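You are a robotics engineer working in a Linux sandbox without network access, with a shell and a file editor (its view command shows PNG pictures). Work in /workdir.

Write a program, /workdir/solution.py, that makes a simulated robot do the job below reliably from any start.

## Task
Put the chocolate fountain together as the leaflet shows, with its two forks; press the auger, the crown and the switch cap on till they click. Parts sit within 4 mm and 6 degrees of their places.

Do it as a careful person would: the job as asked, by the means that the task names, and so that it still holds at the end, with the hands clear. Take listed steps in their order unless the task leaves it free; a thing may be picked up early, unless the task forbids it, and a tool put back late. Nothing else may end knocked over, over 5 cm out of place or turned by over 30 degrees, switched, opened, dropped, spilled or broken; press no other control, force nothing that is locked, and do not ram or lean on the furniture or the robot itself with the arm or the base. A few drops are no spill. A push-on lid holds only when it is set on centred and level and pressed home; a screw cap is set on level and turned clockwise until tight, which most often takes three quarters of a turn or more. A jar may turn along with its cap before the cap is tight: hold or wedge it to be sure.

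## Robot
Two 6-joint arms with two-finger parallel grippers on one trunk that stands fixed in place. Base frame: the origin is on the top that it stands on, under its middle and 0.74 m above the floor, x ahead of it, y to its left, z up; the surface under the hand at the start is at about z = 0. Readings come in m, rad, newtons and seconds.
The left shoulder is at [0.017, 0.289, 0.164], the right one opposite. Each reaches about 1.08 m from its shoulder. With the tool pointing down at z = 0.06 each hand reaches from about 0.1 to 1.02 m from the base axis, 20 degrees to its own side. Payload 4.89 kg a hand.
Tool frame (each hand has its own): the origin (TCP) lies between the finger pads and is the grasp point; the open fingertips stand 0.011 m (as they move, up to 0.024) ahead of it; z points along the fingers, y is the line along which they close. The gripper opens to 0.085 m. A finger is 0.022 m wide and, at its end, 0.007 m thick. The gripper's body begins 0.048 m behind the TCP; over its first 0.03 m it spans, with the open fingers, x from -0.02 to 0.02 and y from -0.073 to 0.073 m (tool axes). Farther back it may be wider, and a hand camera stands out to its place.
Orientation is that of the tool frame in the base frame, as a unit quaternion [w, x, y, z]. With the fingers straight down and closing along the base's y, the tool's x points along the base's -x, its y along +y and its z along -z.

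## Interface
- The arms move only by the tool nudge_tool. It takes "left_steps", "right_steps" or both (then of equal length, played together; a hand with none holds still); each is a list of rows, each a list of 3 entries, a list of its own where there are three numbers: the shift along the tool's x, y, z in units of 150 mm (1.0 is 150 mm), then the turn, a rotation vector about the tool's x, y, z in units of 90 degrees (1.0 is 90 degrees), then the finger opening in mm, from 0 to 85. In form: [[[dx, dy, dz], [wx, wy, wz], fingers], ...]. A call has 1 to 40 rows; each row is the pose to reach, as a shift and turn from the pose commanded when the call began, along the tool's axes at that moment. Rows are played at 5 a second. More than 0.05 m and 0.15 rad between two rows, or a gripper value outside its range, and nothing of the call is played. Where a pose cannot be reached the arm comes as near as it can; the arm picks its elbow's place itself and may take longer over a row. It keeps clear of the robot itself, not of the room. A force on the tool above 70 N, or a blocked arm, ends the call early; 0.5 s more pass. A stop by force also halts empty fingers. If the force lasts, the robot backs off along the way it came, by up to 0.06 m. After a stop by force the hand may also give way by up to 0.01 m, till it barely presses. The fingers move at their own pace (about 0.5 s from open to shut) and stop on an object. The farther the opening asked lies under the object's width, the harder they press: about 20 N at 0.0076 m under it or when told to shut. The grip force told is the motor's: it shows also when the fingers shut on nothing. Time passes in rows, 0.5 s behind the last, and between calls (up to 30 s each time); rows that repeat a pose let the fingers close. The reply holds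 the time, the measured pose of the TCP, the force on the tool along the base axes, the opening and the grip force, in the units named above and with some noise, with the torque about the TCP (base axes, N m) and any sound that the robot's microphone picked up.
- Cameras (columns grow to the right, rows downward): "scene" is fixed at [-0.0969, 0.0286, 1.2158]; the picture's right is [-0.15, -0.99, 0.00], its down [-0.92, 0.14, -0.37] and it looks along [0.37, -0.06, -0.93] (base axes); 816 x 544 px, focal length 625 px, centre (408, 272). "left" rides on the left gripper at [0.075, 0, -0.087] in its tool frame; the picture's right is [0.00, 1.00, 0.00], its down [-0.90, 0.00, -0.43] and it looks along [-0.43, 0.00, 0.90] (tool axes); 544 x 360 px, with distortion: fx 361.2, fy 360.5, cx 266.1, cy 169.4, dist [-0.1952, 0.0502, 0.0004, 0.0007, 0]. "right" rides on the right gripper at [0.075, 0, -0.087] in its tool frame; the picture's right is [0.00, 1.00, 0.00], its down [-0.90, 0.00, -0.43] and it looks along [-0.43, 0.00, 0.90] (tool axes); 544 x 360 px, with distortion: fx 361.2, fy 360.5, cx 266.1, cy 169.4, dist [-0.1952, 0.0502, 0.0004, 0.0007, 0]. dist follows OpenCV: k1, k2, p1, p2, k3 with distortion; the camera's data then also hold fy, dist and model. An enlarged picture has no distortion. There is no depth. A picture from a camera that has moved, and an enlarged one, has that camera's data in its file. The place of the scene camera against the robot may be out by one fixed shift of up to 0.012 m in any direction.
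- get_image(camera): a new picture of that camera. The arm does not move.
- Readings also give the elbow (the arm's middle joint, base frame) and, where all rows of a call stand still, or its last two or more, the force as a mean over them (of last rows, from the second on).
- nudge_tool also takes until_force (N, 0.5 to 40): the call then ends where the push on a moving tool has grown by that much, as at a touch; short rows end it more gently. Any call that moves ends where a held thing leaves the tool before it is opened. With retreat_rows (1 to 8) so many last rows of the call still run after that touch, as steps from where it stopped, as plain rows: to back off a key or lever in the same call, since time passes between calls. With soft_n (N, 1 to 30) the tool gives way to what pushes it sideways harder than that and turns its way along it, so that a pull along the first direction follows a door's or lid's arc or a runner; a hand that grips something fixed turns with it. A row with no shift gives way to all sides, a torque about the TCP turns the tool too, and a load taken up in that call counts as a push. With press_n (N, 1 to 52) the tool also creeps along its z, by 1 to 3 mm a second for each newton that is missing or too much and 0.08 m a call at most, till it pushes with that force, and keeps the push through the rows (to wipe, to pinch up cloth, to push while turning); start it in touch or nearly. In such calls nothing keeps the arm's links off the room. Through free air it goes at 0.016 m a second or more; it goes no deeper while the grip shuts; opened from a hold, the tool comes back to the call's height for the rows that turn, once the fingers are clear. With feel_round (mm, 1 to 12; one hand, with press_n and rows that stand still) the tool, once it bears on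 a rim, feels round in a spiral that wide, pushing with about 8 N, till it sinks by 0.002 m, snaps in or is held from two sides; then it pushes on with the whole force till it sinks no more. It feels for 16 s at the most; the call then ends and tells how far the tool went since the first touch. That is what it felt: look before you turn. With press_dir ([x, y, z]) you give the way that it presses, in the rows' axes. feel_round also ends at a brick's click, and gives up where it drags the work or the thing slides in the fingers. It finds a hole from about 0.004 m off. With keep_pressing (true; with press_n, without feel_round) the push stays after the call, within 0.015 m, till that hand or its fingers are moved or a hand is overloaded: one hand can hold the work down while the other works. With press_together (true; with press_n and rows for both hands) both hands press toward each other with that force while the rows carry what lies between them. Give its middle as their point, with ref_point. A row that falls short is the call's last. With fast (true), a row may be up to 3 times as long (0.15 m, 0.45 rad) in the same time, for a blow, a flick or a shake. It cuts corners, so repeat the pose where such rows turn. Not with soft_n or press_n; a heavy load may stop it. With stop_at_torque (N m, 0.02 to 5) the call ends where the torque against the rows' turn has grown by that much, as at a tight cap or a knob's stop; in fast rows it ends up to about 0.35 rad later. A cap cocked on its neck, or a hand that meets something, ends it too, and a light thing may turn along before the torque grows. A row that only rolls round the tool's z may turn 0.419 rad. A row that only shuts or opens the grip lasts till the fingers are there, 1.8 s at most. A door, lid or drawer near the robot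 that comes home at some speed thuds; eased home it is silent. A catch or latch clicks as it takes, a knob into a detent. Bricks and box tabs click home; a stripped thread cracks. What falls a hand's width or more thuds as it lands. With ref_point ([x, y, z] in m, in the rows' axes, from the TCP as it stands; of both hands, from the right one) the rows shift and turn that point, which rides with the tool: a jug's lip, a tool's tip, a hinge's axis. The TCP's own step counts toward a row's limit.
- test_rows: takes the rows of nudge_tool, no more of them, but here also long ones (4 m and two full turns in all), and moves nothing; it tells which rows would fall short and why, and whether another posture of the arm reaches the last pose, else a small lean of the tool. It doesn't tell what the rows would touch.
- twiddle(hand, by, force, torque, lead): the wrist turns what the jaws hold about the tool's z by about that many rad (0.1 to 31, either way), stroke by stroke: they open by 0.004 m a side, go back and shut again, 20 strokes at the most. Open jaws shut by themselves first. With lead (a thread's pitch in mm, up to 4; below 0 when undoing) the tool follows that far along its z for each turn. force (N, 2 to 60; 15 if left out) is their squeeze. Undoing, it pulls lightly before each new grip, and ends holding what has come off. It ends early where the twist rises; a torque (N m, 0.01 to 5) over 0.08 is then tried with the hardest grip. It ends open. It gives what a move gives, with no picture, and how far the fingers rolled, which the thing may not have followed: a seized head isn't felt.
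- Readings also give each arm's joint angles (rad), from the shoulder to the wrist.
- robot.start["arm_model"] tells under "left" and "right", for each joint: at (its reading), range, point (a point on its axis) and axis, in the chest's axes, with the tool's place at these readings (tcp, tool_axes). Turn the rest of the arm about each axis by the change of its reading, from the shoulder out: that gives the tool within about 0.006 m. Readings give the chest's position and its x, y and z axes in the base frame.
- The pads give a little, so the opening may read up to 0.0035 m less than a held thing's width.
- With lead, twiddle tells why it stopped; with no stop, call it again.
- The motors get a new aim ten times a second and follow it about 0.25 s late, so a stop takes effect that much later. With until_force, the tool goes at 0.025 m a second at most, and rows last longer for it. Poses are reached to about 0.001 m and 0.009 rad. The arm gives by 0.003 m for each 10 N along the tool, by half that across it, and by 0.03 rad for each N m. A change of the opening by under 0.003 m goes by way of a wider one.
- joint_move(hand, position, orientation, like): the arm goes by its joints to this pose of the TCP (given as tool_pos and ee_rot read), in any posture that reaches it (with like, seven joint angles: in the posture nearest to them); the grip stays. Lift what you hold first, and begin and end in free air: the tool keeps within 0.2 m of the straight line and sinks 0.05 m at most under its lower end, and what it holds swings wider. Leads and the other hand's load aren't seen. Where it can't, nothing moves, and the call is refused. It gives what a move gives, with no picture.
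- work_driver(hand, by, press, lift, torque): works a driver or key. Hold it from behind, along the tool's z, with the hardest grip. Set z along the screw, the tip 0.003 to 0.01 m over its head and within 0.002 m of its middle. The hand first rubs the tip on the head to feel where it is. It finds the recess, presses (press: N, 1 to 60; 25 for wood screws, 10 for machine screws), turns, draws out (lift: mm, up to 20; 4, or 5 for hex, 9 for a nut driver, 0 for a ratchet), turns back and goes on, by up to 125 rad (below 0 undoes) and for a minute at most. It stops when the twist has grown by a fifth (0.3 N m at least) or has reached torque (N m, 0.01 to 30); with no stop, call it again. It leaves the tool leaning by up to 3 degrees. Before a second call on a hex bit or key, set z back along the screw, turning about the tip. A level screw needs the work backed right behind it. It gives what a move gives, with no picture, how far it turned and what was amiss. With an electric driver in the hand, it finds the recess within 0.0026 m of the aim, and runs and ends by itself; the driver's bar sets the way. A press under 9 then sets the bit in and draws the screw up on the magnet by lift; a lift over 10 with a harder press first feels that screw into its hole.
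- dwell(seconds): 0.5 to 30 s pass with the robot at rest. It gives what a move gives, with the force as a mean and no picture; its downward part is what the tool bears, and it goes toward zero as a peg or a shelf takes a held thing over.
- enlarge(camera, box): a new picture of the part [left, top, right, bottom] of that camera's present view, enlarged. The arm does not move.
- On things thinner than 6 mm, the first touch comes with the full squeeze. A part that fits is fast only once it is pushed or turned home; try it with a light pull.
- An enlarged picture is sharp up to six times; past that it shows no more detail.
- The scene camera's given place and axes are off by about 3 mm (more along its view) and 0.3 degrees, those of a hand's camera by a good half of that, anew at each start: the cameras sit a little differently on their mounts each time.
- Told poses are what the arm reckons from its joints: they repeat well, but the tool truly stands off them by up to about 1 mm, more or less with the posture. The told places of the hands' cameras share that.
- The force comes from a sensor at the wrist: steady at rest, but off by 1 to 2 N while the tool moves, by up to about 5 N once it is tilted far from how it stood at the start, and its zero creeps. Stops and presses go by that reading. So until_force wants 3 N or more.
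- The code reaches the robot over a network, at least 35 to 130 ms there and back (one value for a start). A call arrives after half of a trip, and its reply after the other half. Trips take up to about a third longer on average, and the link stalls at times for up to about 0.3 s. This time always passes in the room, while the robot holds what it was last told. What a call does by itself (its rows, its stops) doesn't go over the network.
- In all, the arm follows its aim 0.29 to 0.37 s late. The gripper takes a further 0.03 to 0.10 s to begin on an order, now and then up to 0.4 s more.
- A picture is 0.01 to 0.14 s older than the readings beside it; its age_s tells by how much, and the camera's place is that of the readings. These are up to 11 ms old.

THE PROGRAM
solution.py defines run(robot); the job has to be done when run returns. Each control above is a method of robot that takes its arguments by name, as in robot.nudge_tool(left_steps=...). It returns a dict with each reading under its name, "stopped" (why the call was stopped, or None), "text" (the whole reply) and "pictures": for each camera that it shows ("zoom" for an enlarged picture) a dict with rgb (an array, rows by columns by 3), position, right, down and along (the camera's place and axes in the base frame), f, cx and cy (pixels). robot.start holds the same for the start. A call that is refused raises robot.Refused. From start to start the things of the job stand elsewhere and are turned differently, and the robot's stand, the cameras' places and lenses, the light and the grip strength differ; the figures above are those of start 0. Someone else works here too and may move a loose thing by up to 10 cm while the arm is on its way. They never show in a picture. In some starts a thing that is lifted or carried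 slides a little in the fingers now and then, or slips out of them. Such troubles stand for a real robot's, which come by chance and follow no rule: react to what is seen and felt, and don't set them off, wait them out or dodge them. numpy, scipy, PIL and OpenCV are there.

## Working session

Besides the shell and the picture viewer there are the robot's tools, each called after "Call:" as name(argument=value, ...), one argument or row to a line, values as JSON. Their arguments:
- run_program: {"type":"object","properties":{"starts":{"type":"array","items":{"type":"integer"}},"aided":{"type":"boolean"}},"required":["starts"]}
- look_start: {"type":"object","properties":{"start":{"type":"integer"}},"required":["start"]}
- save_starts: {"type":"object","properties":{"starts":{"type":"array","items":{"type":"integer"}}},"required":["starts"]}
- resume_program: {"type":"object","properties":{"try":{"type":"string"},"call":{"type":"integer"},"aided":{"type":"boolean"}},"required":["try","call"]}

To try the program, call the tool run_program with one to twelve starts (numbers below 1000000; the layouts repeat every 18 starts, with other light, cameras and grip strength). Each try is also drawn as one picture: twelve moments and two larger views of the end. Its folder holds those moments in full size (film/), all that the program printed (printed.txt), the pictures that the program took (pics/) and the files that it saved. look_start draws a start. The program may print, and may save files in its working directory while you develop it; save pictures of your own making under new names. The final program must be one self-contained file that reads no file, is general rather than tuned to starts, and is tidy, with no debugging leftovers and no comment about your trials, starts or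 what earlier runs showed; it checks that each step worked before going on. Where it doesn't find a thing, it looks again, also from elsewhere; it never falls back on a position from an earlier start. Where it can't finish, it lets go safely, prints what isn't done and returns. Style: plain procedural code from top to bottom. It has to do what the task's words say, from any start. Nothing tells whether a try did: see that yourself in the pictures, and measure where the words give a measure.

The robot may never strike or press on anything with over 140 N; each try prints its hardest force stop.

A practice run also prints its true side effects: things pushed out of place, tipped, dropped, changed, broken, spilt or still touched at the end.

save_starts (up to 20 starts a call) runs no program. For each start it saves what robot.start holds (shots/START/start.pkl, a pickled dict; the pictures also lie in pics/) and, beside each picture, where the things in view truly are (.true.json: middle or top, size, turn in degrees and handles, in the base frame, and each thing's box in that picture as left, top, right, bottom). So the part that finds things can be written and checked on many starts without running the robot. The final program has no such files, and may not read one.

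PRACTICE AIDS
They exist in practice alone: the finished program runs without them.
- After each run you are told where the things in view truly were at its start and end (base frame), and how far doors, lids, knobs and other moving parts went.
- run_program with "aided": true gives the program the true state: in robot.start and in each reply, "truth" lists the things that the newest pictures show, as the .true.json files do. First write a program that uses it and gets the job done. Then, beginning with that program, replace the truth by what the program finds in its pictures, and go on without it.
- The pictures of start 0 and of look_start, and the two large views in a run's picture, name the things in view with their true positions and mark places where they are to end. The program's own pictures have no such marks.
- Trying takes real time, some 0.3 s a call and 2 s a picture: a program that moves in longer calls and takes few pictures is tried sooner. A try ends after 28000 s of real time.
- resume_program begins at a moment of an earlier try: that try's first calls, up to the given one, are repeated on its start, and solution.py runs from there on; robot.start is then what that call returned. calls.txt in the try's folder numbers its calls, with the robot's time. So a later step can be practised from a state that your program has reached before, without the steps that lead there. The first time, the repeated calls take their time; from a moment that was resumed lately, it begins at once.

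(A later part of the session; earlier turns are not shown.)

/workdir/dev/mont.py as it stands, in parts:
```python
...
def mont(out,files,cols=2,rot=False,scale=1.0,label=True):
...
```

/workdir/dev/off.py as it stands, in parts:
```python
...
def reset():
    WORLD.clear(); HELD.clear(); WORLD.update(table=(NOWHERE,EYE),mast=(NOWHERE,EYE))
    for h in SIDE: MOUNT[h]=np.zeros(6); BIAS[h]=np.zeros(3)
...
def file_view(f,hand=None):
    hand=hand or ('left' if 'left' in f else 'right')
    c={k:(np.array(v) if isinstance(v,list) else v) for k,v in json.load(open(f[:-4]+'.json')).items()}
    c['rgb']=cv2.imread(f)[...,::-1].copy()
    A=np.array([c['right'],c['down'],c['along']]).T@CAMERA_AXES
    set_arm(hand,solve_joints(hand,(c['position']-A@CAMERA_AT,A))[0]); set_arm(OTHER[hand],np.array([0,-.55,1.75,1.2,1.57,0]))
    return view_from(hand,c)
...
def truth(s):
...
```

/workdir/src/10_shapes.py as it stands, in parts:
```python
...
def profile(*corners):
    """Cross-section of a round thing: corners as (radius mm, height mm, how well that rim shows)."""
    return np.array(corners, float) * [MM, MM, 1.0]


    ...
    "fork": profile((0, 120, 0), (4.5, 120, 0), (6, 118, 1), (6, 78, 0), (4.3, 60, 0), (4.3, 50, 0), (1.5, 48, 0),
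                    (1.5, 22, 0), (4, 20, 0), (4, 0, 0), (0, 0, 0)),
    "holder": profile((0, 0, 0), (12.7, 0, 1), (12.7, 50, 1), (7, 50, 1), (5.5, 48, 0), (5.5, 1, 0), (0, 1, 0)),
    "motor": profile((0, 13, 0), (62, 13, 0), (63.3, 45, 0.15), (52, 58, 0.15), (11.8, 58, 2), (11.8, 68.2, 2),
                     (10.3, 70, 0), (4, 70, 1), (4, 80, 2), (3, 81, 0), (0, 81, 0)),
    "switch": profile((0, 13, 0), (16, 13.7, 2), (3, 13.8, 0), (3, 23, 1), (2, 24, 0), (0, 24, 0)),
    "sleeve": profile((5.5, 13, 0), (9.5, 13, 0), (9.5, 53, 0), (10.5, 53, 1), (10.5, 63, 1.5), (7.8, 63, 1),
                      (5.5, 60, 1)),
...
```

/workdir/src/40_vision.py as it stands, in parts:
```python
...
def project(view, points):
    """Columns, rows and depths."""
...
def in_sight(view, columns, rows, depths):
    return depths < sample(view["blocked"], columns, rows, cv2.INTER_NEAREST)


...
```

```bash
cd /workdir && cat src/40_vision.py src/50_find.py
```

```text
# ---------------------------------------------------------------------------
# Pictures
# ---------------------------------------------------------------------------

MOUNT = {hand: np.zeros(6) for hand in SIDE}    # each camera's shift and turn off its told place
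WOOD = {}                                       # hand: the table's redness and brightness in its camera


def camera(view):
    error = MOUNT[view["hand"]]
    return view["position"] + error[:3] @ view["axes"] + BIAS[view["hand"]], turn(error[3:]).T @ view["axes"]


def project(view, points):
    """Columns, rows and depths."""
    eye, axes = camera(view)
    local = (points - eye.astype(points.dtype)) @ axes.T.astype(points.dtype)
    depth = np.maximum(local[..., 2], 0.01)
    x, y = np.clip(local[..., 0] / depth, -3, 3), np.clip(local[..., 1] / depth, -3, 3)
    if "dist" in view:
        k1, k2, p1, p2, k3 = map(float, view["dist"])
        square = x * x + y * y
        gain = 1 + square * (k1 + square * (k2 + square * k3)) + 2 * (p1 * y + p2 * x)
        x, y = x * gain + p2 * square, y * gain + p1 * square
    return view["f"] * x + view["cx"], view.get("fy", view["f"]) * y + view["cy"], depth


def sample(image, columns, rows, blend=cv2.INTER_LINEAR):
    count = columns.size
    maps = np.zeros((2, -(-max(count, 1) // 1024) * 1024), np.float32)
    maps[:, :count] = columns.ravel(), rows.ravel()
    values = cv2.remap(image, *maps.reshape(2, -1, 1024), blend)
    return values.reshape(-1, *image.shape[2:])[:count].reshape(*columns.shape, *image.shape[2:])


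def view_from(hand, picture):
    """A picture, with the depth at which the robot itself blocks each pixel."""
    view = dict(picture, hand=hand, axes=np.array([picture[key] for key in ("right", "down", "along")]), cache={})
    view["log"] = np.log(cv2.GaussianBlur(picture["rgb"].astype(np.float32), (0, 0), 0.7) + 10)
    pole = [(-0.232 * rise, 0, 0.11 + rise, 0.024) for rise in np.arange(0, 0.7, 0.025)]
    balls = [pole, [(x, 0, 0.103, 0.036) for x in np.linspace(-0.09, 0.045, 6)], [(0, 0, 0.03, 0.058)]]
    for side in SIDE:
        balls += [placed(hand_balls(round(NOW[side + "_opening"], 3))[:-2], tool_now(side))[0] + [0, 0, 0, 0.8 * MM],
                  arm_balls(side, joints_now(side))[0] + [0, 0, 0, 0.008]]
    balls = np.concatenate(balls)
    columns, rows, depths = project(view, balls[:, :3])
    view["blocked"] = np.full(view["log"].shape[:2], 9.0, np.float32)
    for k in np.argsort(-depths):
        if depths[k] > balls[k, 3] + 0.02:
            cv2.circle(view["blocked"], (int(columns[k]), int(rows[k])), int(view["f"] * balls[k, 3] / depths[k]) + 1,
                       float(depths[k] - balls[k, 3]), -1)
    view["blocked"][[0, 1, -2, -1]] = view["blocked"][:, [0, 1, -2, -1]] = 0
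    return view


def in_sight(view, columns, rows, depths):
    return depths < sample(view["blocked"], columns, rows, cv2.INTER_NEAREST)


def learn_wood(hand, views):
    pixels = np.concatenate([view["log"][view["blocked"] > 1][::7] for view in views if view["hand"] == hand])
    redness = pixels[:, 0] - pixels[:, 2]
    wood = (redness > np.percentile(redness, 40)) & (abs(pixels[:, 1] - pixels[:, ::2].mean(1)) < 0.12)
    WOOD[hand] = np.median(redness[wood]), np.median(pixels[wood, 1])


def colour_map(view, colour):
    """How much each pixel looks like this colour, from 0 to 1."""
    if colour not in view["cache"]:
        red, green, blue = cv2.split(view["log"])
        paleness, brightness = 1 - (red - blue) / WOOD[view["hand"]][0], green - WOOD[view["hand"]][1]
        greenness = green - (red + blue) / 2
        evidence = {"wood": (0.4 - paleness) / 0.2,
                    "pale": (paleness - 0.3) / 0.25,
                    "cream": np.minimum((paleness - 0.2) / 0.2, (brightness + 0.15) / 0.3),
                    "white": np.minimum((paleness - 0.45) / 0.25, (brightness + 0.2) / 0.3),
                    "black": np.minimum((paleness - 0.45) / 0.25, -brightness / 0.4),
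                    "red": (-greenness - 0.1) / 0.1,
                    "green": np.minimum((greenness - 0.14) / 0.1, (green - red + 0.04) / 0.1),
                    "yellow": np.minimum((greenness - 0.16) / 0.1, (red - green) / 0.08)}[colour]
        view["cache"][colour] = np.clip(0.5 + evidence, 0, 1).astype(np.float32)
    return view["cache"][colour]


def edge_map(view, blur):
    """The edges' directions as doubled angles, of length 1 at a strong edge; the blur is in pixels."""
    if blur not in view["cache"]:
        smooth = cv2.GaussianBlur(view["log"], (0, 0), 0.5 * blur)
        dx, dy = (cv2.Sobel(smooth, cv2.CV_32F, k, 1 - k) / 8 for k in (1, 0))
        xx, yy, xy = ((a * b).sum(-1) for a, b in ((dx, dx), (dy, dy), (dx, dy)))
        field = np.dstack([xx - yy, 2 * xy]) / (xx + yy + (0.1 / (1 + blur)) ** 2)[..., None]
        view["cache"][blur] = cv2.GaussianBlur(field, (0, 0), 0.5 * blur)
    return view["cache"][blur]


# ---------------------------------------------------------------------------
# Outlines, and fitting them to pictures
# ---------------------------------------------------------------------------

COLOURS = {"cap": "black", "basin": "pale", "auger": "white", "tower": "pale", "large tier": "cream",
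           "middle tier": "cream", "small tier": "cream", "crown": "pale", "green fork": "green",
           "yellow fork": "yellow", "motor": "red", "switch": "pale", "base": "red", "leaflet": "white",
           "board": "wood", "back wall": "wood", "side wall": "wood"}

# Things with straight edges: lines of corners along these, and points on their face.
LEAFLET_SIDE = np.array([LEAFLET_DEPTH, 0, LEAFLET_HEIGHT])
STRAIGHT = {
    "leaflet": ([[0.6 * LEAFLET_SIDE + [0, LEAFLET_HALF, 0], [0, LEAFLET_HALF, 0.002], [0, -LEAFLET_HALF, 0.002],
                  0.6 * LEAFLET_SIDE - [0, LEAFLET_HALF, 0]]],
                [[0.004, y, 0.008] for y in np.linspace(-0.2, 0.2, 12)]),
    "board": ([[[x, y, BOARD_TOP] for x, y in BOARD_HALF * [[1, 1], [1, -1], [-1, -1], [-1, 1], [1, 1]]]],
              [[0, 0.3, BOARD_TOP], [0, -0.3, BOARD_TOP]]),
    "back wall": ([[[0, -0.55, 0], [0, 0.55, 0]]], [[-0.015, y, 0] for y in np.linspace(-0.55, 0.55, 12)]),
    "side wall": ([[[-0.25, 0, 0], [0.3, 0, 0]]], [[x, -0.015, 0] for x in np.linspace(-0.25, 0.3, 12)]),
}


def hidden_by(corners, points, eye):
    """Whether a round body stands between points and the eye, all in its own frame."""
    ray = unit(eye - points)
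    climb = np.where(abs(ray[:, 2:]) < 1e-5, 1e-5, ray[:, 2:])
    (r, z), (dr, dz) = corners[:, :2].T, (np.roll(corners, -1, 0) - corners)[:, :2].T
    slope = (ray[:, :2] / climb)[:, None]
    start, along = points[:, None, :2] + slope * (z - points[:, 2:])[..., None], slope * dz[:, None]
    a, b, c = (along ** 2).sum(-1) - dr ** 2, (start * along).sum(-1) - r * dr, (start ** 2).sum(-1) - r ** 2
    with np.errstate(invalid="ignore", divide="ignore"):
        shares = (-b + np.sqrt(b * b - a * c) * [[[1]], [[-1]]]) / a
        return ((shares >= 0) & (shares <= 1) & ((z + shares * dz - points[:, 2:]) / climb > 0.5 * MM)).any((0, 2))


def round_outline(piece, eye):
    """The rims and flanks of a round piece as seen from an eye in its frame: points, tangents and weights."""
    corners = PROFILES[piece]
    bearing, distance = np.arctan2(eye[1], eye[0]), max(np.hypot(*eye[:2]), 1e-6)
    found = []
    for (r, z, weight), (next_r, next_z, _) in zip(corners, np.roll(corners, -1, 0)):
        if weight:
            angles = bearing + np.linspace(0, 2 * np.pi, 24 + int(r / MM), endpoint=False)
            x, y, ones = np.cos(angles), np.sin(angles), np.ones(len(angles))
            found.append(np.c_[r * x, r * y, z * ones, -y, x, 0 * x, weight * np.sqrt(r) * 12 / len(angles) * ones])
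        dr, dz = next_r - r, next_z - z
        if abs(dz) > 2 * MM and r > 0 and abs(r + (eye[2] - z) * dr / dz) < distance:
            length = np.hypot(dr, dz)
            count = 1 + int(length / 0.003)
            shares = (np.arange(count) + 0.5)[:, None] / count
            for angle in bearing + np.array([1, -1]) * np.arccos((r + (eye[2] - z) * dr / dz) / distance):
                spoke = np.array([np.cos(angle), np.sin(angle), 0])
                flank = dr * spoke + dz * UP
                found.append(np.c_[r * spoke + z * UP + shares * flank, np.tile(flank / length, (count, 1)),
                                   np.full(count, 10 * length / count)])
    found = np.concatenate(found)
    found[:, 6] *= np.linalg.norm(np.cross(found[:, 3:6], unit(eye - found[:, :3])), axis=1)
    return found[~hidden_by(corners, found[:, :3], eye)]


def straight_outline(name):
    found = []
    for corners in np.array(STRAIGHT[name][0], float):
        for start, end in zip(corners, corners[1:]):
            points = np.linspace(start, end, int(np.linalg.norm(end - start) / 0.012))[1:-1]
            found.append(np.c_[points, np.tile(unit(end - start), (len(points), 1)), np.ones(len(points))])
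    return np.concatenate(found)


def outline(name, pose, eye):
    local_eye = (eye - pose[0]) @ pose[1]
    found = np.concatenate([straight_outline(name)] if name in STRAIGHT else
                           [round_outline(piece, local_eye - offset) + np.r_[offset, 0, 0, 0, 0]
                            for piece, offset in PIECES[name]])
    return pose[0] + found[:, :3] @ pose[1].T, found[:, 3:6] @ pose[1].T, found[:, 6]


def unobstructed(points, eye, things):
    """Whether the lines of sight pass the things."""
    lengths = np.r_[np.arange(0.003, 0.04, 0.003), np.arange(0.04, 0.25, 0.006)]
    ray = eye - points
    trail = points[:, None] + np.minimum(lengths / np.linalg.norm(ray, axis=1)[:, None], 0.9)[..., None] * ray[:, None]
    clear, core = np.ones(len(points), bool), trail.mean(0)
    spread = np.linalg.norm(trail - core, axis=-1).max(0)
    for name, pose in things.items():
        near = distance_to(name, pose, core) < spread
        clear &= np.all(distance_to(name, pose, trail[:, near]) > 0.5 * MM, axis=1)
    return clear


def evenly(rows, weights, count):
    marks = np.cumsum(weights)
    return rows[np.searchsorted(marks, (np.arange(count) + 0.5) / count * marks[-1])]


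@lru_cache(None)
def templates(piece):
    """Edge points, their tangents and surface points, for eyes 0, 4, ... 180 degrees off the axis toward x."""
    corners = PROFILES[piece]
    skin = []
    for start, end in zip(corners[:, :2], np.roll(corners[:, :2], -1, 0)):
        count = 1 + int(np.linalg.norm(end - start) * (start[0] + end[0]) / 2 / radius(piece) * 1500)
        r, z = (start + RANDOM.uniform(0.15, 0.85, (count, 1)) * (end - start)).T
        angles = RANDOM.uniform(0, 2 * np.pi, count)
        dr, dz = unit(end - start)
        skin.append(np.c_[r * np.cos(angles), r * np.sin(angles), z, dz * np.cos(angles), dz * np.sin(angles),
                          np.full(count, -dr)])
    skin = np.concatenate(skin)
    edges, faces = [], []
    for angle in np.radians(np.arange(0, 181, 4)):
        toward = np.array([np.sin(angle), 0, np.cos(angle)])
        eye = 0.35 * toward + height(piece) / 2 * UP
        found = round_outline(piece, eye)
        edges.append(evenly(found[:, :6], found[:, 6], 72))
        faces.append(evenly(skin[:, :3], abs(skin[:, 3:] @ toward) * ~hidden_by(corners, skin[:, :3], eye), 24))
    return np.float32(edges), np.float32(faces)


def posed_templates(name, poses, eye, every):
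    """Edge points, tangents and surface points in the room, for a batch of poses."""
    places, axes = poses
    if name in STRAIGHT:
        edges, faces = straight_outline(name)[None, ::every], np.array(STRAIGHT[name][1])[None]
    else:
        z, toward = axes[..., 2], unit(eye - middle(name, poses))
        y = unit(np.cross(z, toward) + 1e-7)
        axes = np.stack([np.cross(y, z), y, z], -1)
        index = np.round(degrees_between(z, toward) / 4).astype(int)
        edges, faces = (table[:, ::every][index] for table in templates(PIECES[name][0][0]))
    places, axes = np.float32(places[:, None]), np.float32(axes.transpose(0, 2, 1))
    return places + np.float32(edges[..., :3]) @ axes, np.float32(edges[..., 3:6]) @ axes, places + np.float32(faces) @ axes


def rate(name, poses, views, grain, every=1):
    """How well each pose agrees with the pictures' edges and colours, at a coarseness in metres."""
    if name == "base":
        return sum(rate(piece, (poses[0] + poses[1] @ offset, poses[1]), views, grain, every)
                   for piece, offset in PIECES[name]) / len(PIECES[name])
    sums = np.zeros((4, len(poses[0])))
    for view in views:
        columns, rows, depths = project(view, poses[0])
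        margin = 9999 if name in STRAIGHT else view["f"] * 0.1 / depths
        near = np.flatnonzero((abs(columns - 272) < 272 + margin) & (abs(rows - 180) < 180 + margin))
        if not len(near):
            continue
        blur = float(2 ** np.clip(np.round(np.log2(grain * view["f"] / np.median(depths[near]))), 0, 4))
        for batch in np.array_split(near, 1 + len(near) // 4000):
            points, tangents, faces = posed_templates(name, picked(poses, batch), camera(view)[0], every)
            at, ahead, on_face = project(view, points), project(view, points + tangents * MM), project(view, faces)
            du, dv = ahead[0] - at[0], ahead[1] - at[1]
            field, seen = sample(edge_map(view, blur), *at[:2]), in_sight(view, *at)
            agree = (field[..., 0] * (dv * dv - du * du) - field[..., 1] * 2 * du * dv) / (du * du + dv * dv + 1e-9)
            face_seen = in_sight(view, *on_face)
            tint = sample(colour_map(view, COLOURS[name]), *on_face[:2]) if name in COLOURS else 1
            sums[:, batch] += (agree * seen).mean(1), seen.mean(1), (tint * face_seen).mean(1), face_seen.mean(1)
    return sums[0] / (sums[1] + 0.25) * (0.25 + 0.75 * sums[2] / (sums[3] + 0.01))


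def slack(shift, lean=0.0, spin=0.0, axes=EYE):
    """How far a pose may be off, as columns of (shift, turn); the angles are in degrees."""
    sizes = np.r_[np.ones(3) * shift, np.radians(np.r_[np.ones(2) * lean, spin])]
    return np.kron(np.eye(2), axes) * sizes


def nudged(pose, change, pivot):
    spin = turn(change[..., 3:])
    return pivot + change[..., :3] + spin @ (pose[0] - pivot), spin @ pose[1]


def pivot_of(name, pose):
    return middle(name, pose) if name in PIECES else pose[0]


def climb(name, pose, views, freedom, grains, pivot=None):
    """Random search round a pose, ever finer; gives the best pose and its rating."""
    pivot = pivot_of(name, pose) if pivot is None else pivot
    best, spread = np.zeros(6), np.eye(6)
    for grain in np.repeat(grains, 2):
        tries = best + np.r_[np.zeros((1, 6)), RANDOM.normal(size=(250, 6)) @ spread]
        ratings = rate(name, nudged(pose, tries @ freedom.T, pivot), views, grain)
        order = np.argsort(0.004 * (tries ** 2).sum(1) - ratings)[:25]
        best, spread = tries[order[:4]].mean(0), (tries[order] - tries[order].mean(0)).T
        spread = np.linalg.cholesky(spread @ spread.T / 25 + 1e-4 * np.eye(6)).T
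    return nudged(pose, freedom @ best, pivot), ratings[order[0]]


def edges_across(name, pose, view, reach, things):
    """Looks across the outline; gives its points, normals and weights, and the offsets and strengths of edges."""
    eye = camera(view)[0]
    points, tangents, weights = outline(name, pose, eye)
    keep = in_sight(view, *project(view, points))
    share = weights[keep].sum() / weights.sum()
    if share < 0.15:
        return None
    keep[keep] = unobstructed(points[keep], eye, things)
    if keep.sum() < 12:
        return None
    points, tangents, weights = points[keep], tangents[keep], weights[keep] / weights.sum()
    normals = unit(np.cross(tangents, points - eye))
    pixel = np.median(project(view, points)[2]) / view["f"]
    step = max(0.6 * pixel, 0.08 * MM)
    offsets = np.arange(-int(reach / step) - 6, int(reach / step) + 7) * step
    grid = (points[:, None, None] + offsets[:, None, None] * normals[:, None, None]
            + np.linspace(-1, 1, 5)[:, None] * min(3 * pixel, 1.2 * MM) * tangents[:, None, None])
    values = sample(view["log"], *project(view, grid)[:2]).mean(2)
    slopes = np.linalg.norm(values[:, 3:] - values[:, :-3], axis=-1)
    before, here, after = slopes[:, :-2], slopes[:, 1:-1], slopes[:, 2:]
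    peaks = (here > before) & (here >= after)
    where = offsets[2:-3] + step * (0.5 + (after - before) / np.maximum(4 * here - 2 * before - 2 * after, 1e-9))
    return points, normals, weights, np.where(peaks, where, 1.0), peaks * here ** 2 / (here ** 2 + 0.07 ** 2), pixel


def fit(name, pose, views, freedom, pivot=None, calibrate=None):
    """Least squares on the nearest edges; gives the pose and the share of the outline that lies on edges.

    With `calibrate` (a hand), that camera's mount is fitted as well."""
    pivot = pivot_of(name, pose) if pivot is None else pivot
    things = world_without(name, "table", "back wall", "side wall")
    mount_slack = np.r_[np.full(3, 1.5 * MM), np.full(3, 0.003)] * bool(calibrate)
    solution, fitted, quality = np.zeros(12), pose, 0.0
    for reach in (4 * MM, 3 * MM, 2 * MM, 1 * MM) if calibrate else (2 * MM, 1 * MM, 0.6 * MM):
        found = []
        for view in views:
            edges = edges_across(name, fitted, view, reach, things)
            if edges:
                (points, normals, *rest), (eye, axes) = edges, camera(view)
                gains = np.c_[np.c_[normals, np.cross(points - pivot, normals)] @ freedom,
                              np.c_[normals @ axes.T, np.cross(points - eye, normals) @ axes.T] * -mount_slack]
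                found.append((gains, gains @ solution, *rest))
        if not found:
            return pose, 0.0
        for width in reach * np.array([0.6, 0.5, 0.4, 0.3, 0.3]):
            matrix, pull, matched = np.eye(12), np.zeros(12), np.zeros(2)
            for gains, before, weights, where, strengths, pixel in found:
                wanted = where + before[:, None]
                votes = strengths * np.exp(-0.5 * ((wanted - (gains @ solution)[:, None]) / np.hypot(width, pixel / 2)) ** 2)
                trust = 40 * weights / (votes.sum(1) + 0.15) / ((0.25 * MM) ** 2 + pixel ** 2 / 4)
                matrix += gains.T @ (gains * (trust * votes.sum(1))[:, None])
                pull += gains.T @ (trust * (votes * wanted).sum(1))
                matched += weights @ votes.max(1), weights.sum()
            solution, quality = np.linalg.solve(matrix, pull), matched[0] / (matched[1] + 0.05)
        fitted = nudged(pose, freedom @ solution[:6], pivot)
        if calibrate:
            MOUNT[calibrate] = solution[6:] * mount_slack
    return fitted, quality


# ---------------------------------------------------------------------------
# Finding things
# ---------------------------------------------------------------------------

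SEARCH_ORDER = ["basin", "large tier", "middle tier", "small tier", "green fork", "yellow fork", "auger", "cap",
                "tower", "crown"]


def grid(xs, ys, z=0.0):
    return np.stack(np.broadcast_arrays(xs[:, None], ys, z), -1).reshape(-1, 3)


def axes_at(lean, count):
    bearings = np.arange(count) * 2 * np.pi / count
    lean = np.radians(lean)
    return np.c_[np.sin(lean) * np.cos(bearings), np.sin(lean) * np.sin(bearings), np.full(count, np.cos(lean))]


def resting_ways(name):
    """The ways in which a part may stand or lie, as (lean in degrees, bearings to try), the upright ones first."""
    if height(name) > 0.1:
        return [(0, 1)], [(92, 32), (180, 1)]
    if radius(name) > 0.03:
        return [(0, 1), (13, 6)], [(30, 10), (155, 8), (180, 1)]
    return [(0, 1)], [(30, 8), (60, 12), (88, 14), (118, 12), (150, 8), (180, 1)]


def resting_height(name, lean):
    """How high a part's middle is over what it rests on."""
    r, z = PROFILES[PIECES[name][0][0]][:, :2].T
    return np.max(r * np.sin(np.radians(lean)) - (z - height(name) / 2) * np.cos(np.radians(lean)))


def ground_under(points):
    if "board" not in WORLD:
        return np.full(len(points), BOARD_TOP)
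    return BOARD_TOP * (distance_to("board", WORLD["board"], points * [1, 1, 0]) < 0)


def coloured(name, points, views, size):
    """Whether the pictures show the part's colour within some size of these points."""
    votes, looks = np.zeros((2, len(points)))
    for view in views:
        columns, rows, depths = project(view, points)
        seen = in_sight(view, columns, rows, depths)
        if seen.any():
            span = 1 + 2 * int(min(size * view["f"] / np.median(depths[seen]), 60))
            spread = cv2.dilate(cv2.blur(colour_map(view, COLOURS[name]), (3, 3)), np.ones((span, span), np.uint8))
            votes, looks = votes + seen * sample(spread, columns, rows), looks + seen
    return votes > 0.55 * looks + 0.01


def best_apart(name, poses, ratings, count):
    """The best few poses that differ from one another."""
    chosen, centres = [], pivot_of(name, poses)
    for k in np.argsort(-ratings)[:400]:
        if all(np.linalg.norm(centres[k] - centres[j]) > 0.012 or np.abs(poses[1][k] - poses[1][j]).max() > 0.5
               for j in chosen):
            chosen.append(k)
    return [picked(poses, k) for k in chosen[:count]]


def candidates(name, spots, ways, views):
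    """Rated poses of a part whose middle is over one of the spots, the best first."""
    others = world_without(name, "table", "board", name.replace("fork", "holder"))
    tries = []
    for lean, count in ways:
        centres = spots + (ground_under(spots) + resting_height(name, lean))[:, None] * UP
        centres = centres[coloured(name, centres, views, 0.5 * radius(name))]
        for other, pose in others.items():
            centres = centres[distance_to(other, pose, centres) > 0.004]
        for axis in axes_at(lean, count):
            tries.append((centres - axis * height(name) / 2, np.broadcast_to(frame_along(axis), (len(centres), 3, 3))))
    poses = joined(*tries)
    if len(poses[0]) > 3000:
        poses = picked(poses, np.argsort(-rate(name, poses, views, 3 * MM, every=3))[:3000])
    found = []
    for pose in best_apart(name, poses, rate(name, poses, views, 3 * MM), 3 + len(ways)):
        freedom = slack([3 * MM, 3 * MM, 4 * MM], 3 if height(name) > 0.1 else 8, 3 * (pose[1][2, 2] < 0.5))
        pose, rating = climb(name, pose, views, freedom, [3 * MM, 1.5 * MM, 1 * MM])
        if gap_to(others, placed(part_balls(name), pose))[0] > -0.006:
            found.append((rating, pose))
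    return sorted(found, key=lambda entry: -entry[0])


def search(name, views, spots=None):
    """Looks for a part in the pictures, upright at first and then in any other way."""
    spots = grid(np.arange(-0.1, 0.8, 0.005), np.arange(-0.7, 0.72, 0.005)) if spots is None else spots
    upright, fallen = resting_ways(name)
    found = candidates(name, spots, upright, views)
    if not found or found[0][0] < 0.42:
        found = sorted(found + candidates(name, spots, fallen, views), key=lambda entry: -entry[0])
    return found


def find_flat(name, spots, yaws, views):
    """Finds a thing that can only be shifted and turned on the level."""
    poses = np.repeat(spots, len(yaws), 0), np.tile(yawed(yaws), (len(spots), 1, 1))
    tries = best_apart(name, poses, rate(name, poses, views, 6 * MM, every=2), 4)
    return max((climb(name, pose, views, slack([5 * MM, 5 * MM, 0], spin=1.5), [3 * MM, 1.5 * MM]) for pose in tries),
               key=lambda entry: entry[1])


def find_room(views):
    """Finds the base, the board under it, the leaflet and the two walls."""
    spots = grid(np.arange(0.1, 0.6, 0.006), np.arange(-0.35, 0.35, 0.006), BOARD_TOP)
    spots = spots[coloured("motor", spots + 0.058 * UP, views, 0.02)]
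    if not len(spots):
        return False
    hub = find_flat("motor", spots, np.zeros(1), views)[0][0]
    WORLD["base"], rating = find_flat("base", hub[None], np.arange(0, 360, 2.0), views)
    near = np.arange(-0.1, 0.1, 0.008)
    yaws = np.arange(-8, 9, 2.0)
    for name, spots in (("board", grid(near, near) + hub * [1, 1, 0]),
                        ("leaflet", grid(np.arange(0.1, 0.35, 0.008), 2.5 * near) + hub * [1, 1, 0]),
                        ("back wall", grid(hub[0] + np.arange(0.25, 0.6, 0.004), hub[1:2])),
                        ("side wall", grid(hub[:1], np.arange(0.48, 0.85, 0.004)))):
        WORLD[name] = find_flat(name, spots, yaws, views)[0]
    return rating > 0.2
```

```bash
cd /workdir && cat dev/off.py dev/t1.py dev/e4.py dev/mont.py tmp/tab.py
```

```text
import glob,json,pickle,time,sys,os
for f in sorted(glob.glob('/workdir/src/*.py')): exec(compile(open(f).read(),f,'exec'))
sys.path.insert(0,'/workdir/dev')
from mont import mont
np.set_printoptions(precision=4,suppress=True,linewidth=170)
ARM_FOOT.update(left=np.array([0.06,0.42,0.164]),right=np.array([0.06,-0.42,0.164]))
ASKED.update(left=0.085,right=0.085)
def reset():
    WORLD.clear(); HELD.clear(); WORLD.update(table=(NOWHERE,EYE),mast=(NOWHERE,EYE))
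    for h in SIDE: MOUNT[h]=np.zeros(6); BIAS[h]=np.zeros(3)
def set_arm(h,q):
    p,A=tool_poses(h,q); NOW[h+'_tool_pos']=p[0]; NOW[h+'_ee_rot']=np.roll(Rotation.from_matrix(A[0]).as_quat(),1); NOW[h+'_joint angles']=np.insert(q,2,0); NOW[h+'_opening']=0.085
def file_view(f,hand=None):
    hand=hand or ('left' if 'left' in f else 'right')
    c={k:(np.array(v) if isinstance(v,list) else v) for k,v in json.load(open(f[:-4]+'.json')).items()}
    c['rgb']=cv2.imread(f)[...,::-1].copy()
    A=np.array([c['right'],c['down'],c['along']]).T@CAMERA_AXES
    set_arm(hand,solve_joints(hand,(c['position']-A@CAMERA_AT,A))[0]); set_arm(OTHER[hand],np.array([0,-.55,1.75,1.2,1.57,0]))
    return view_from(hand,c)
def draw(view,things,mask=False):
    im=(255*(view['rgb'][...,::-1]/255.)**0.75).astype(np.uint8).copy()
    if mask: im[view['blocked']<1,0]=160
    for n,p in things:
        if n not in PIECES and n not in STRAIGHT or n=='mast': continue
        P=outline(n,p,camera(view)[0])[0]; u,v,d=project(view,P); k=in_sight(view,u,v,d)
        for a,b in zip(u[k],v[k]): cv2.circle(im,(int(a*16),int(b*16)),9,(0,255,0),-1,cv2.LINE_AA,4)
    return im
NAMES={'fountain basin':'basin','fountain tower':'tower','fountain crown':'crown','switch cap':'cap','fountain base':'base','walnut board':'board','fountain leaflet':'leaflet'}
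def truth(s):
    T={}
    for c in ['scene','left','right']:
        for t in json.load(open(f'/workdir/shots/{s%18}/pics/000_{c}.true.json'))['things']:
            T[NAMES.get(t['name'],t['name'])+(str(t['centre']) if 'fork' in t['name'] else '')]=t
    fk=sorted([k for k in T if 'fork' in k],key=lambda k:T[k]['centre'][0])
    if len(fk)==2: T['green fork'],T['yellow fork']=T.pop(fk[0]),T.pop(fk[1])
    return T
exec(open('/workdir/dev/off.py').read())
for s in map(int,sys.argv[1:]):
    reset(); T=truth(s)
    views=[file_view(f) for f in sorted(glob.glob(f'runs/006_start{s}/pics/*t.png'))[2:]]
    for h in SIDE: learn_wood(h,views)
    t=time.time(); ok=find_room(views); print('start',s,ok,'%.1fs'%(time.time()-t),WOOD)
    print('  ',[(n,(WORLD[n][0]*1000).round().astype(int).tolist(),round(float(np.degrees(np.arctan2(WORLD[n][1][1,0],WORLD[n][1][0,0]))),1)) for n in ('base','board','leaflet','back wall','side wall')],T.get('leaflet',{}).get('centre'))
    for n in SEARCH_ORDER:
        t=time.time(); F=search(n,views)
        if not F: print('  ',n,'none'); continue
        WORLD[n]=F[0][1]; c=middle(n,WORLD[n])
        print('   %-12s'%n,'%.1fs'%(time.time()-t),np.round([f[0] for f in F[:4]],2),'err',((c-T[n]['centre'])*1000).round(0) if n in T else c,'tilt %.0f'%degrees_between(WORLD[n][1][:,2],UP),T.get(n,{}).get('tilt'))
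    mont(f'tmp/s{s}.png',[draw(v,WORLD.items(),True) for v in views],3,True)
import pickle
def aimed(eye, target, heading):
    along = unit(np.array(target, float) - eye)
    right = unit(np.cross(along, yawed(heading)[:, 0]))
    right = -right
    axes = np.array([right, np.cross(along, right), along]).T @ CAMERA_AXES
    return eye - axes @ CAMERA_AT, axes
def run(robot):
    NOW.update(robot.start)
    for h in SIDE:
        ARM_FOOT[h]=np.array(robot.start['arm_model'][h]['point'][0])+[0,0,0.164]; ASKED[h]=0.085
    WORLD.update({'table':(0.2*UP,EYE),'mast':(NOWHERE,EYE),'back wall':(np.array([0.69,0,0]),EYE),'side wall':(np.array([0,0.54,0]),EYE)})
    WORLD['table']=(0.0*UP,EYE)
    for hand in ('left','right'):
        s=-SIDE[hand]
        for eye,t,hd in (((0.36,0.08,0.54),(0.50,0.08,0),0),((0.36,0.34,0.54),(0.50,0.42,0),0),((0.30,0.28,0.54),(0.22,0.36,0),-20),((0.24,0.08,0.54),(0.14,0.12,0),-30)):
            pose=aimed(np.array(eye)*[1,s,1],np.array(t)*[1,s,1],hd*s)
            q=solve_joints(hand,pose)[0]
            ok=np.isfinite(q).all() and travel(robot,hand,q)
            if not ok: print(hand,eye,'failed',q,NOW['stopped'])
            robot.get_image(camera=hand)
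import cv2,sys,numpy as np
def mont(out,files,cols=2,rot=False,scale=1.0,label=True):
    ims=[]
    for f in files:
        im=cv2.imread(f) if isinstance(f,str) else f
        if rot: im=im[::-1,::-1].copy()
        if scale!=1: im=cv2.resize(im,None,fx=scale,fy=scale,interpolation=cv2.INTER_CUBIC if scale>1 else cv2.INTER_AREA)
        if label and isinstance(f,str): cv2.putText(im,f.split('/')[-1],(3,14),0,0.5,(0,255,0),1)
        ims.append(im)
    H=max(i.shape[0] for i in ims);W=max(i.shape[1] for i in ims)
    rows=(len(ims)+cols-1)//cols
    M=np.zeros((rows*H,cols*W,3),np.uint8)
    for k,im in enumerate(ims): M[k//cols*H:k//cols*H+im.shape[0],k%cols*W:k%cols*W+im.shape[1]]=im
    cv2.imwrite(out,M)
if __name__=='__main__':
    mont(sys.argv[1],sys.argv[5:],int(sys.argv[2]),sys.argv[3]=='1',float(sys.argv[4]))
import json,glob,sys,collections,pickle
T=collections.defaultdict(list)
starts=[int(a) for a in sys.argv[1:]] or range(18)
for s in starts:
    seen={}
    for c in ['scene','left','right']:
        for t in json.load(open(f'shots/{s}/pics/000_{c}.true.json'))['things']:
            seen[(t['name'],tuple(t['centre']))]=t
    for t in seen.values(): T[t['name']].append((s,t))
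for n,l in T.items():
    print(n)
    for s,t in l: print('  ',s,t['centre'],t['size'],'yaw',t['yaw'],'tilt',t['tilt'],t['foot_top_z'],{k:v for k,v in t.items() if k not in('name','centre','size','yaw','tilt','foot_top_z','box')})
for s in starts:
    d=pickle.load(open(f'shots/{s}/start.pkl','rb'))
    print(s,d['left_tool_pos'],d['right_tool_pos'],d['chest position'],d['chest axes'][0],d['pictures']['scene']['position'],d['pictures']['scene']['f'],d['pictures']['left']['f'],d['pictures']['left']['dist'], d['arm_model']['left']['point'][0], d['arm_model']['right']['point'][0])
```

View /workdir/start0/pics/000_scene.png

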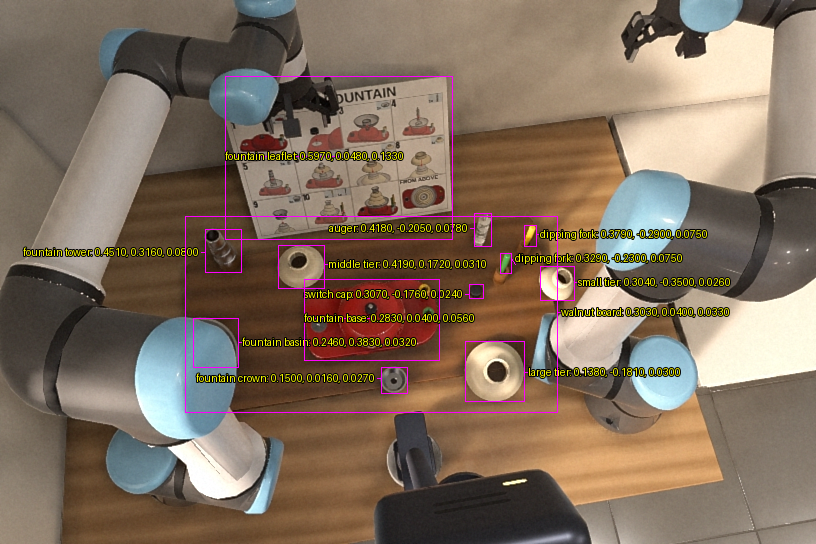

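```bash
cd /workdir && python3 - <<'E'
import re
s=open('src/10_shapes.py').read()
s=s.replace('''"motor": profile((0, 13, 0), (62, 13, 0),''','''"motor": profile((0, 13, 0), (62, 13, 0.01),''')
s=s.replace('''"sleeve": profile((5.5, 13, 0), (9.5, 13, 0),''','''"sleeve": profile((5.5, 13, 0), (9.5, 13, 0.01),''')
s=s.replace('''(4, 20, 0), (4, 0, 0), (0, 0, 0)),''','''(4, 20, 0), (4, 0, 0.01), (0, 0, 0)),''')
open('src/10_shapes.py','w').write(s)
E
time python3 dev/t1.py 0 5 9
```

```text
start 0 True 3.7s {'left': (np.float32(0.59357905), np.float32(4.2348924)), 'right': (np.float32(0.62583923), np.float32(4.5099273))}
   [('base', [282, 40, 15], 0.1), ('board', [302, 47, 0], -3.4), ('leaflet', [501, 45, 0], 0.9), ('back wall', [695, 39, 0], 0.2), ('side wall', [283, 644, 0], 0.0)] [0.597, 0.048, 0.133]
   basin        3.1s [0.73 0.73 0.71 0.66] err [-1. -0.  2.] tilt 4 0
   large tier   2.6s [0.8  0.8  0.66 0.39] err [ 0. -1.  0.] tilt 13 14
   middle tier  2.2s [0.77 0.74 0.62 0.61] err [-1. -0. -1.] tilt 3 0
   small tier   2.0s [0.73 0.56 0.56 0.46] err [-0. -2. -0.] tilt 15 16
   green fork   0.2s [0.46 0.38] err [1. 3. 0.] tilt 3 1
   yellow fork  0.3s [0.53 0.52] err [2. 0. 1.] tilt 1 1
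   auger        0.6s [0.67 0.19 0.18] err [-1. -0. -1.] tilt 1 0
   cap          0.5s [0.65 0.35 0.35 0.34] err [-0. -0. -2.] tilt 5 0
   tower        0.8s [0.44 0.24 0.2  0.18] err [-0.  1. -3.] tilt 0 0
   crown        0.7s [0.76 0.43 0.36 0.32] err [-1. -0. -2.] tilt 6 0
start 5 True 3.5s {'left': (np.float32(0.56665564), np.float32(4.2833633)), 'right': (np.float32(0.59070516), np.float32(4.399643))}
   [('base', [281, 41, 15], -0.0), ('board', [336, 42, 0], -0.4), ('leaflet', [499, 26, 0], -0.6), ('back wall', [693, 43, 0], 0.0), ('side wall', [281, 645, 0], -0.1)] [0.597, 0.023, 0.133]
   basin        2.9s [0.75 0.73 0.72 0.67] err [-1.  1.  0.] tilt 4 0
   large tier   2.4s [0.77 0.77 0.42 0.41] err [-2.  2. -2.] tilt 10 11
   middle tier  2.2s [0.75 0.74 0.72 0.61] err [-2.  0.  1.] tilt 13 10
   small tier   1.9s [0.78 0.5  0.49 0.49] err [-1.  1. -1.] tilt 2 0
   green fork   0.3s [0.43 0.08] err [-0.  4.  0.] tilt 2 1
   yellow fork  0.3s [0.53 0.45 0.1 ] err [0. 3. 0.] tilt 1 1
   auger        0.5s [0.67 0.25 0.24 0.19] err [-2.  2. -1.] tilt 0 0
   cap          0.3s [0.56 0.36 0.33 0.23] err [-2.  1. -2.] tilt 2 0
   tower        5.2s [0.4  0.38 0.31 0.31] err [-5.  8.  1.] tilt 89 95
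   crown        0.5s [0.69 0.4  0.38 0.34] err [-2.  2.  2.] tilt 4 0
start 9 True 3.3s {'left': (np.float32(0.53340244), np.float32(4.3168902)), 'right': (np.float32(0.56466484), np.float32(4.4798))}
   [('base', [331, 40, 15], 0.7), ('board', [356, 39, 0], -0.1), ('leaflet', [550, 53, 0], 0.6), ('back wall', [563, 37, 0], 6.2), ('side wall', [331, 644, 0], -0.1)] [0.649, 0.059, 0.133]
   basin        2.6s [0.77 0.75 0.75 0.72] err [-3.  2.  1.] tilt 4 0
   large tier   2.3s [0.74 0.72 0.41 0.41] err [ 3. -3.  3.] tilt 9 12
   middle tier  2.0s [0.71 0.69 0.52 0.5 ] err [-2.  1. -6.] tilt 1 0
   small tier   1.7s [0.7  0.51 0.49 0.47] err [ 1. -3. -1.] tilt 1 0
   green fork   0.2s [0.37 0.22] err [ 3. -1.  3.] tilt 3 1
   yellow fork  0.2s [0.46 0.38] err [ 5. -2.  3.] tilt 2 1
   auger        0.5s [0.48 0.21 0.2  0.19] err [ 0. -5.  0.] tilt 1 0
   cap          0.4s [0.57 0.53 0.35 0.22] err [-146.  407.   -9.] tilt 13 0
   tower        0.6s [0.46 0.31 0.24 0.22] err [-4.  2. -3.] tilt 1 0
   crown        0.6s [0.45 0.41 0.38 0.33] err [305. -38.   3.] tilt 10 74
real	0m52.506s
user	1m6.155s
sys	0m0.584s
```

View /workdir/tmp/s9.png

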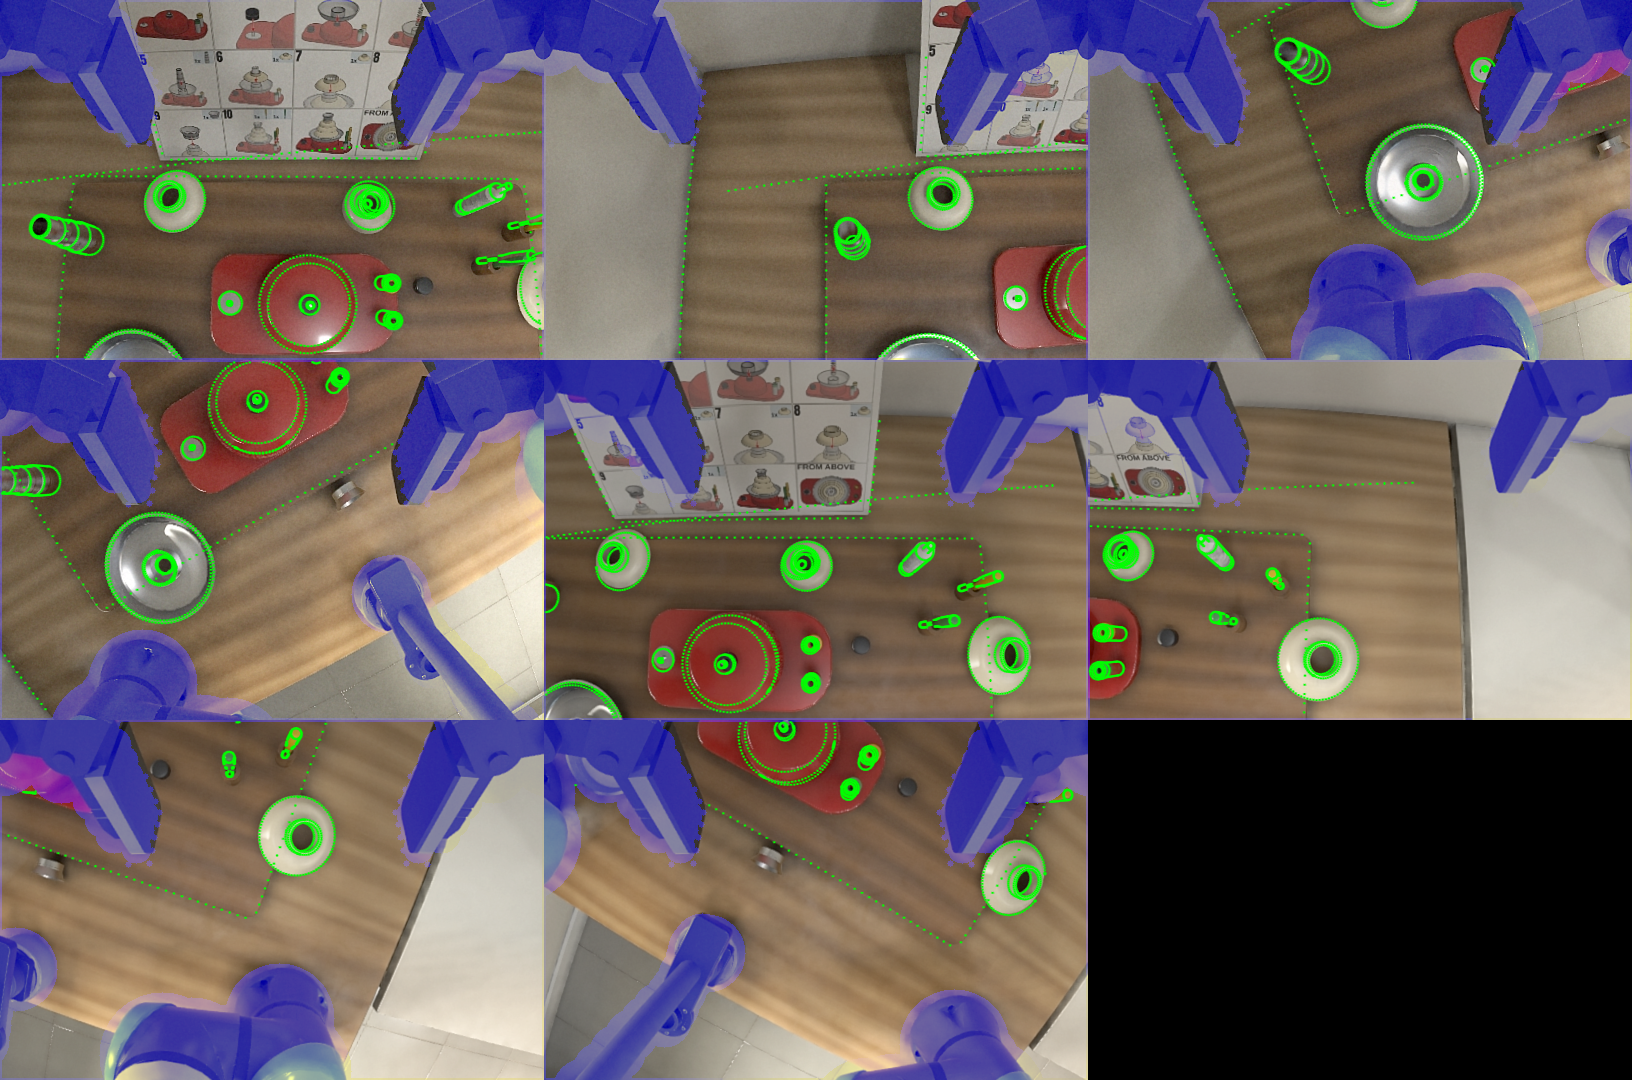

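```bash
cd /workdir && python3 tmp/tab.py 9 | grep -A1 -E "^(switch|fountain crown|fountain base)" ; time python3 dev/t1.py 4 6 10
```

```text
fountain crown
   9 [0.168, -0.015, 0.021] [0.051, 0.051, 0.023] yaw 84.0 tilt 74 [-0.016, 0.058] {}
switch cap
   9 [0.354, -0.133, 0.024] [0.026, 0.026, 0.017] yaw 97.0 tilt 0 [0.015, 0.032] {}
--
fountain base
   9 [0.333, 0.04, 0.056] [0.264, 0.14, 0.081] yaw -90.0 tilt 0 [0.015, 0.096] {}
start 4 True 3.4s {'left': (np.float32(0.5322881), np.float32(4.554571)), 'right': (np.float32(0.49251318), np.float32(4.6969604))}
   [('base', [333, 89, 15], -0.3), ('board', [360, 89, 0], -0.4), ('leaflet', [541, 85, 0], 1.3), ('back wall', [752, 85, 0], 0.3), ('side wall', [330, 695, 0], 0.1)] [0.637, 0.088, 0.133]
   basin        3.2s [0.74 0.72 0.65 0.63] err [2. 0. 2.] tilt 4 0
   large tier   3.0s [0.77 0.77 0.39 0.37] err [-2. -3. -1.] tilt 2 0
   middle tier  2.5s [0.72 0.71 0.66 0.59] err [ 2. -0. -1.] tilt 3 0
   small tier   2.3s [0.68 0.63 0.54 0.51] err [-0. -3. -1.] tilt 1 0
   green fork   0.5s [0.33 0.33 0.24 0.18] err [-3. -6.  1.] tilt 5 1
   yellow fork  0.4s [0.42 0.34 0.33 0.26] err [ 1. -1.  2.] tilt 2 1
   auger        0.6s [0.56 0.28 0.24] err [-2. -2. -2.] tilt 1 0
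   cap          0.4s [0.54 0.53 0.41 0.28] err [ 0. -2. -2.] tilt 4 0
   tower        6.9s [0.36 0.32 0.31 0.29] err [1. 0. 3.] tilt 95 95
   crown        0.7s [0.59 0.45 0.42 0.35] err [ 0. -1. -1.] tilt 5 0
start 6 True 3.2s {'left': (np.float32(0.62667894), np.float32(4.3601236)), 'right': (np.float32(0.6372657), np.float32(4.3958197))}
   [('base', [334, -61, 15], -0.1), ('board', [363, -61, 0], -0.3), ('leaflet', [550, -72, 0], 0.4), ('back wall', [759, -59, 0], -0.0), ('side wall', [335, 545, 0], 0.2)] [0.645, -0.07, 0.133]
   basin        2.7s [0.77 0.77 0.76 0.72] err [ 2. -1.  1.] tilt 5 0
   large tier   2.5s [0.76 0.7  0.45 0.4 ] err [ 1. -2. -4.] tilt 2 0
   middle tier  2.2s [0.74 0.74 0.57 0.56] err [ 2. -2.  0.] tilt 11 11
   small tier   1.9s [0.79 0.78 0.6  0.59] err [ 2. -2. -2.] tilt 2 0
   green fork   0.2s [0.48 0.47] err [ 8. -8. -1.] tilt 7 1
   yellow fork  0.3s [0.5  0.47 0.07] err [ 7. -7. -1.] tilt 6 1
   auger        0.6s [0.65 0.25] err [ 2. -3. -2.] tilt 1 0
   cap          0.4s [0.53 0.47 0.12 0.12] err [ 1. -1. -2.] tilt 8 0
   tower        3.9s [0.47 0.41 0.32 0.31] err [3. 0. 2.] tilt 93 95
   crown        0.4s [0.67 0.48 0.43 0.37] err [ 2. -3. -2.] tilt 3 0
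start 10 True 2.8s {'left': (np.float32(0.5504427), np.float32(4.0142226)), 'right': (np.float32(0.5015266), np.float32(4.615574))}
   [('base', [332, 40, 15], 0.1), ('board', [341, -50, 0], -2.0), ('leaflet', [543, 19, 0], 1.9), ('back wall', [750, 48, 0], 0.7), ('side wall', [331, 643, 0], -0.2)] [0.64, 0.024, 0.133]
   basin        2.4s [0.75 0.75 0.73 0.7 ] err [0.3301 0.3855 0.0317] tilt 1 None
   large tier   2.2s [0.79 0.79 0.38 0.37] err [-1. -1. -0.] tilt 1 0
   middle tier  1.9s [0.79 0.79 0.57 0.57] err [-1. -1.  0.] tilt 2 0
   small tier   1.7s [0.71 0.57 0.45 0.43] err [-0. -2. -4.] tilt 0 0
   green fork   0.3s [0.42 0.25] err [1. 1. 0.] tilt 2 1
   yellow fork  0.2s [0.44 0.13] err [ 2. -0.  3.] tilt 2 1
   auger        0.4s [0.6  0.18 0.16 0.16] err [-2. -1. -2.] tilt 1 0
   cap          0.3s [0.58 0.42 0.29 0.27] err [-2.  0. -1.] tilt 5 0
   tower        4.3s [0.4  0.38 0.38 0.33] err [-412. -511.   58.] tilt 13 95
   crown        0.4s [0.69 0.46 0.38 0.36] err [-1. -0. -2.] tilt 2 0
real	1m0.398s
user	1m16.280s
sys	0m0.491s
```

```bash
cd /workdir && python3 - <<'E'
exec(open('/workdir/dev/off.py').read())
ims=[]
for s,n in ((10,'tower'),(4,'tower'),(5,'tower'),(6,'tower'),(9,'crown')):
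    reset(); T=truth(s)
    views=[file_view(f) for f in sorted(glob.glob(f'runs/006_start{s}/pics/*t.png'))[2:]]
    c=np.array(T[n]['centre']); k=0
    for v in views:
        u,w,d=project(v,c[None])
        if in_sight(v,u,w,d)[0] and k<3:
            im=cv2.getRectSubPix(v['rgb'][...,::-1].copy(),(130,130),(float(u[0]),float(w[0])))
            ims.append(cv2.resize((255*(im/255.)**0.7).astype(np.uint8),None,fx=2.5,fy=2.5,interpolation=cv2.INTER_CUBIC)); k+=1
    print(s,k,T[n])
mont('tmp/a.png',ims,4,True)
E
```

```text
10 2 {'name': 'fountain tower', 'centre': [0.648, 0.316, 0.02], 'size': [0.045, 0.045, 0.13], 'yaw': 92.0, 'tilt': 95, 'foot_top_z': [-0.016, 0.057]}
4 1 {'name': 'fountain tower', 'centre': [0.443, 0.581, 0.02], 'size': [0.045, 0.045, 0.13], 'yaw': 175.0, 'tilt': 95, 'foot_top_z': [-0.016, 0.057]}
5 3 {'name': 'fountain tower', 'centre': [-0.002, 0.176, 0.02], 'size': [0.045, 0.045, 0.13], 'yaw': -91.0, 'tilt': 95, 'foot_top_z': [-0.016, 0.057]}
6 1 {'name': 'fountain tower', 'centre': [0.641, 0.209, 0.02], 'size': [0.045, 0.045, 0.13], 'yaw': 82.0, 'tilt': 95, 'foot_top_z': [-0.016, 0.057]}
9 3 {'name': 'fountain crown', 'centre': [0.168, -0.015, 0.021], 'size': [0.051, 0.051, 0.023], 'yaw': 84.0, 'tilt': 74, 'foot_top_z': [-0.016, 0.058]}
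```

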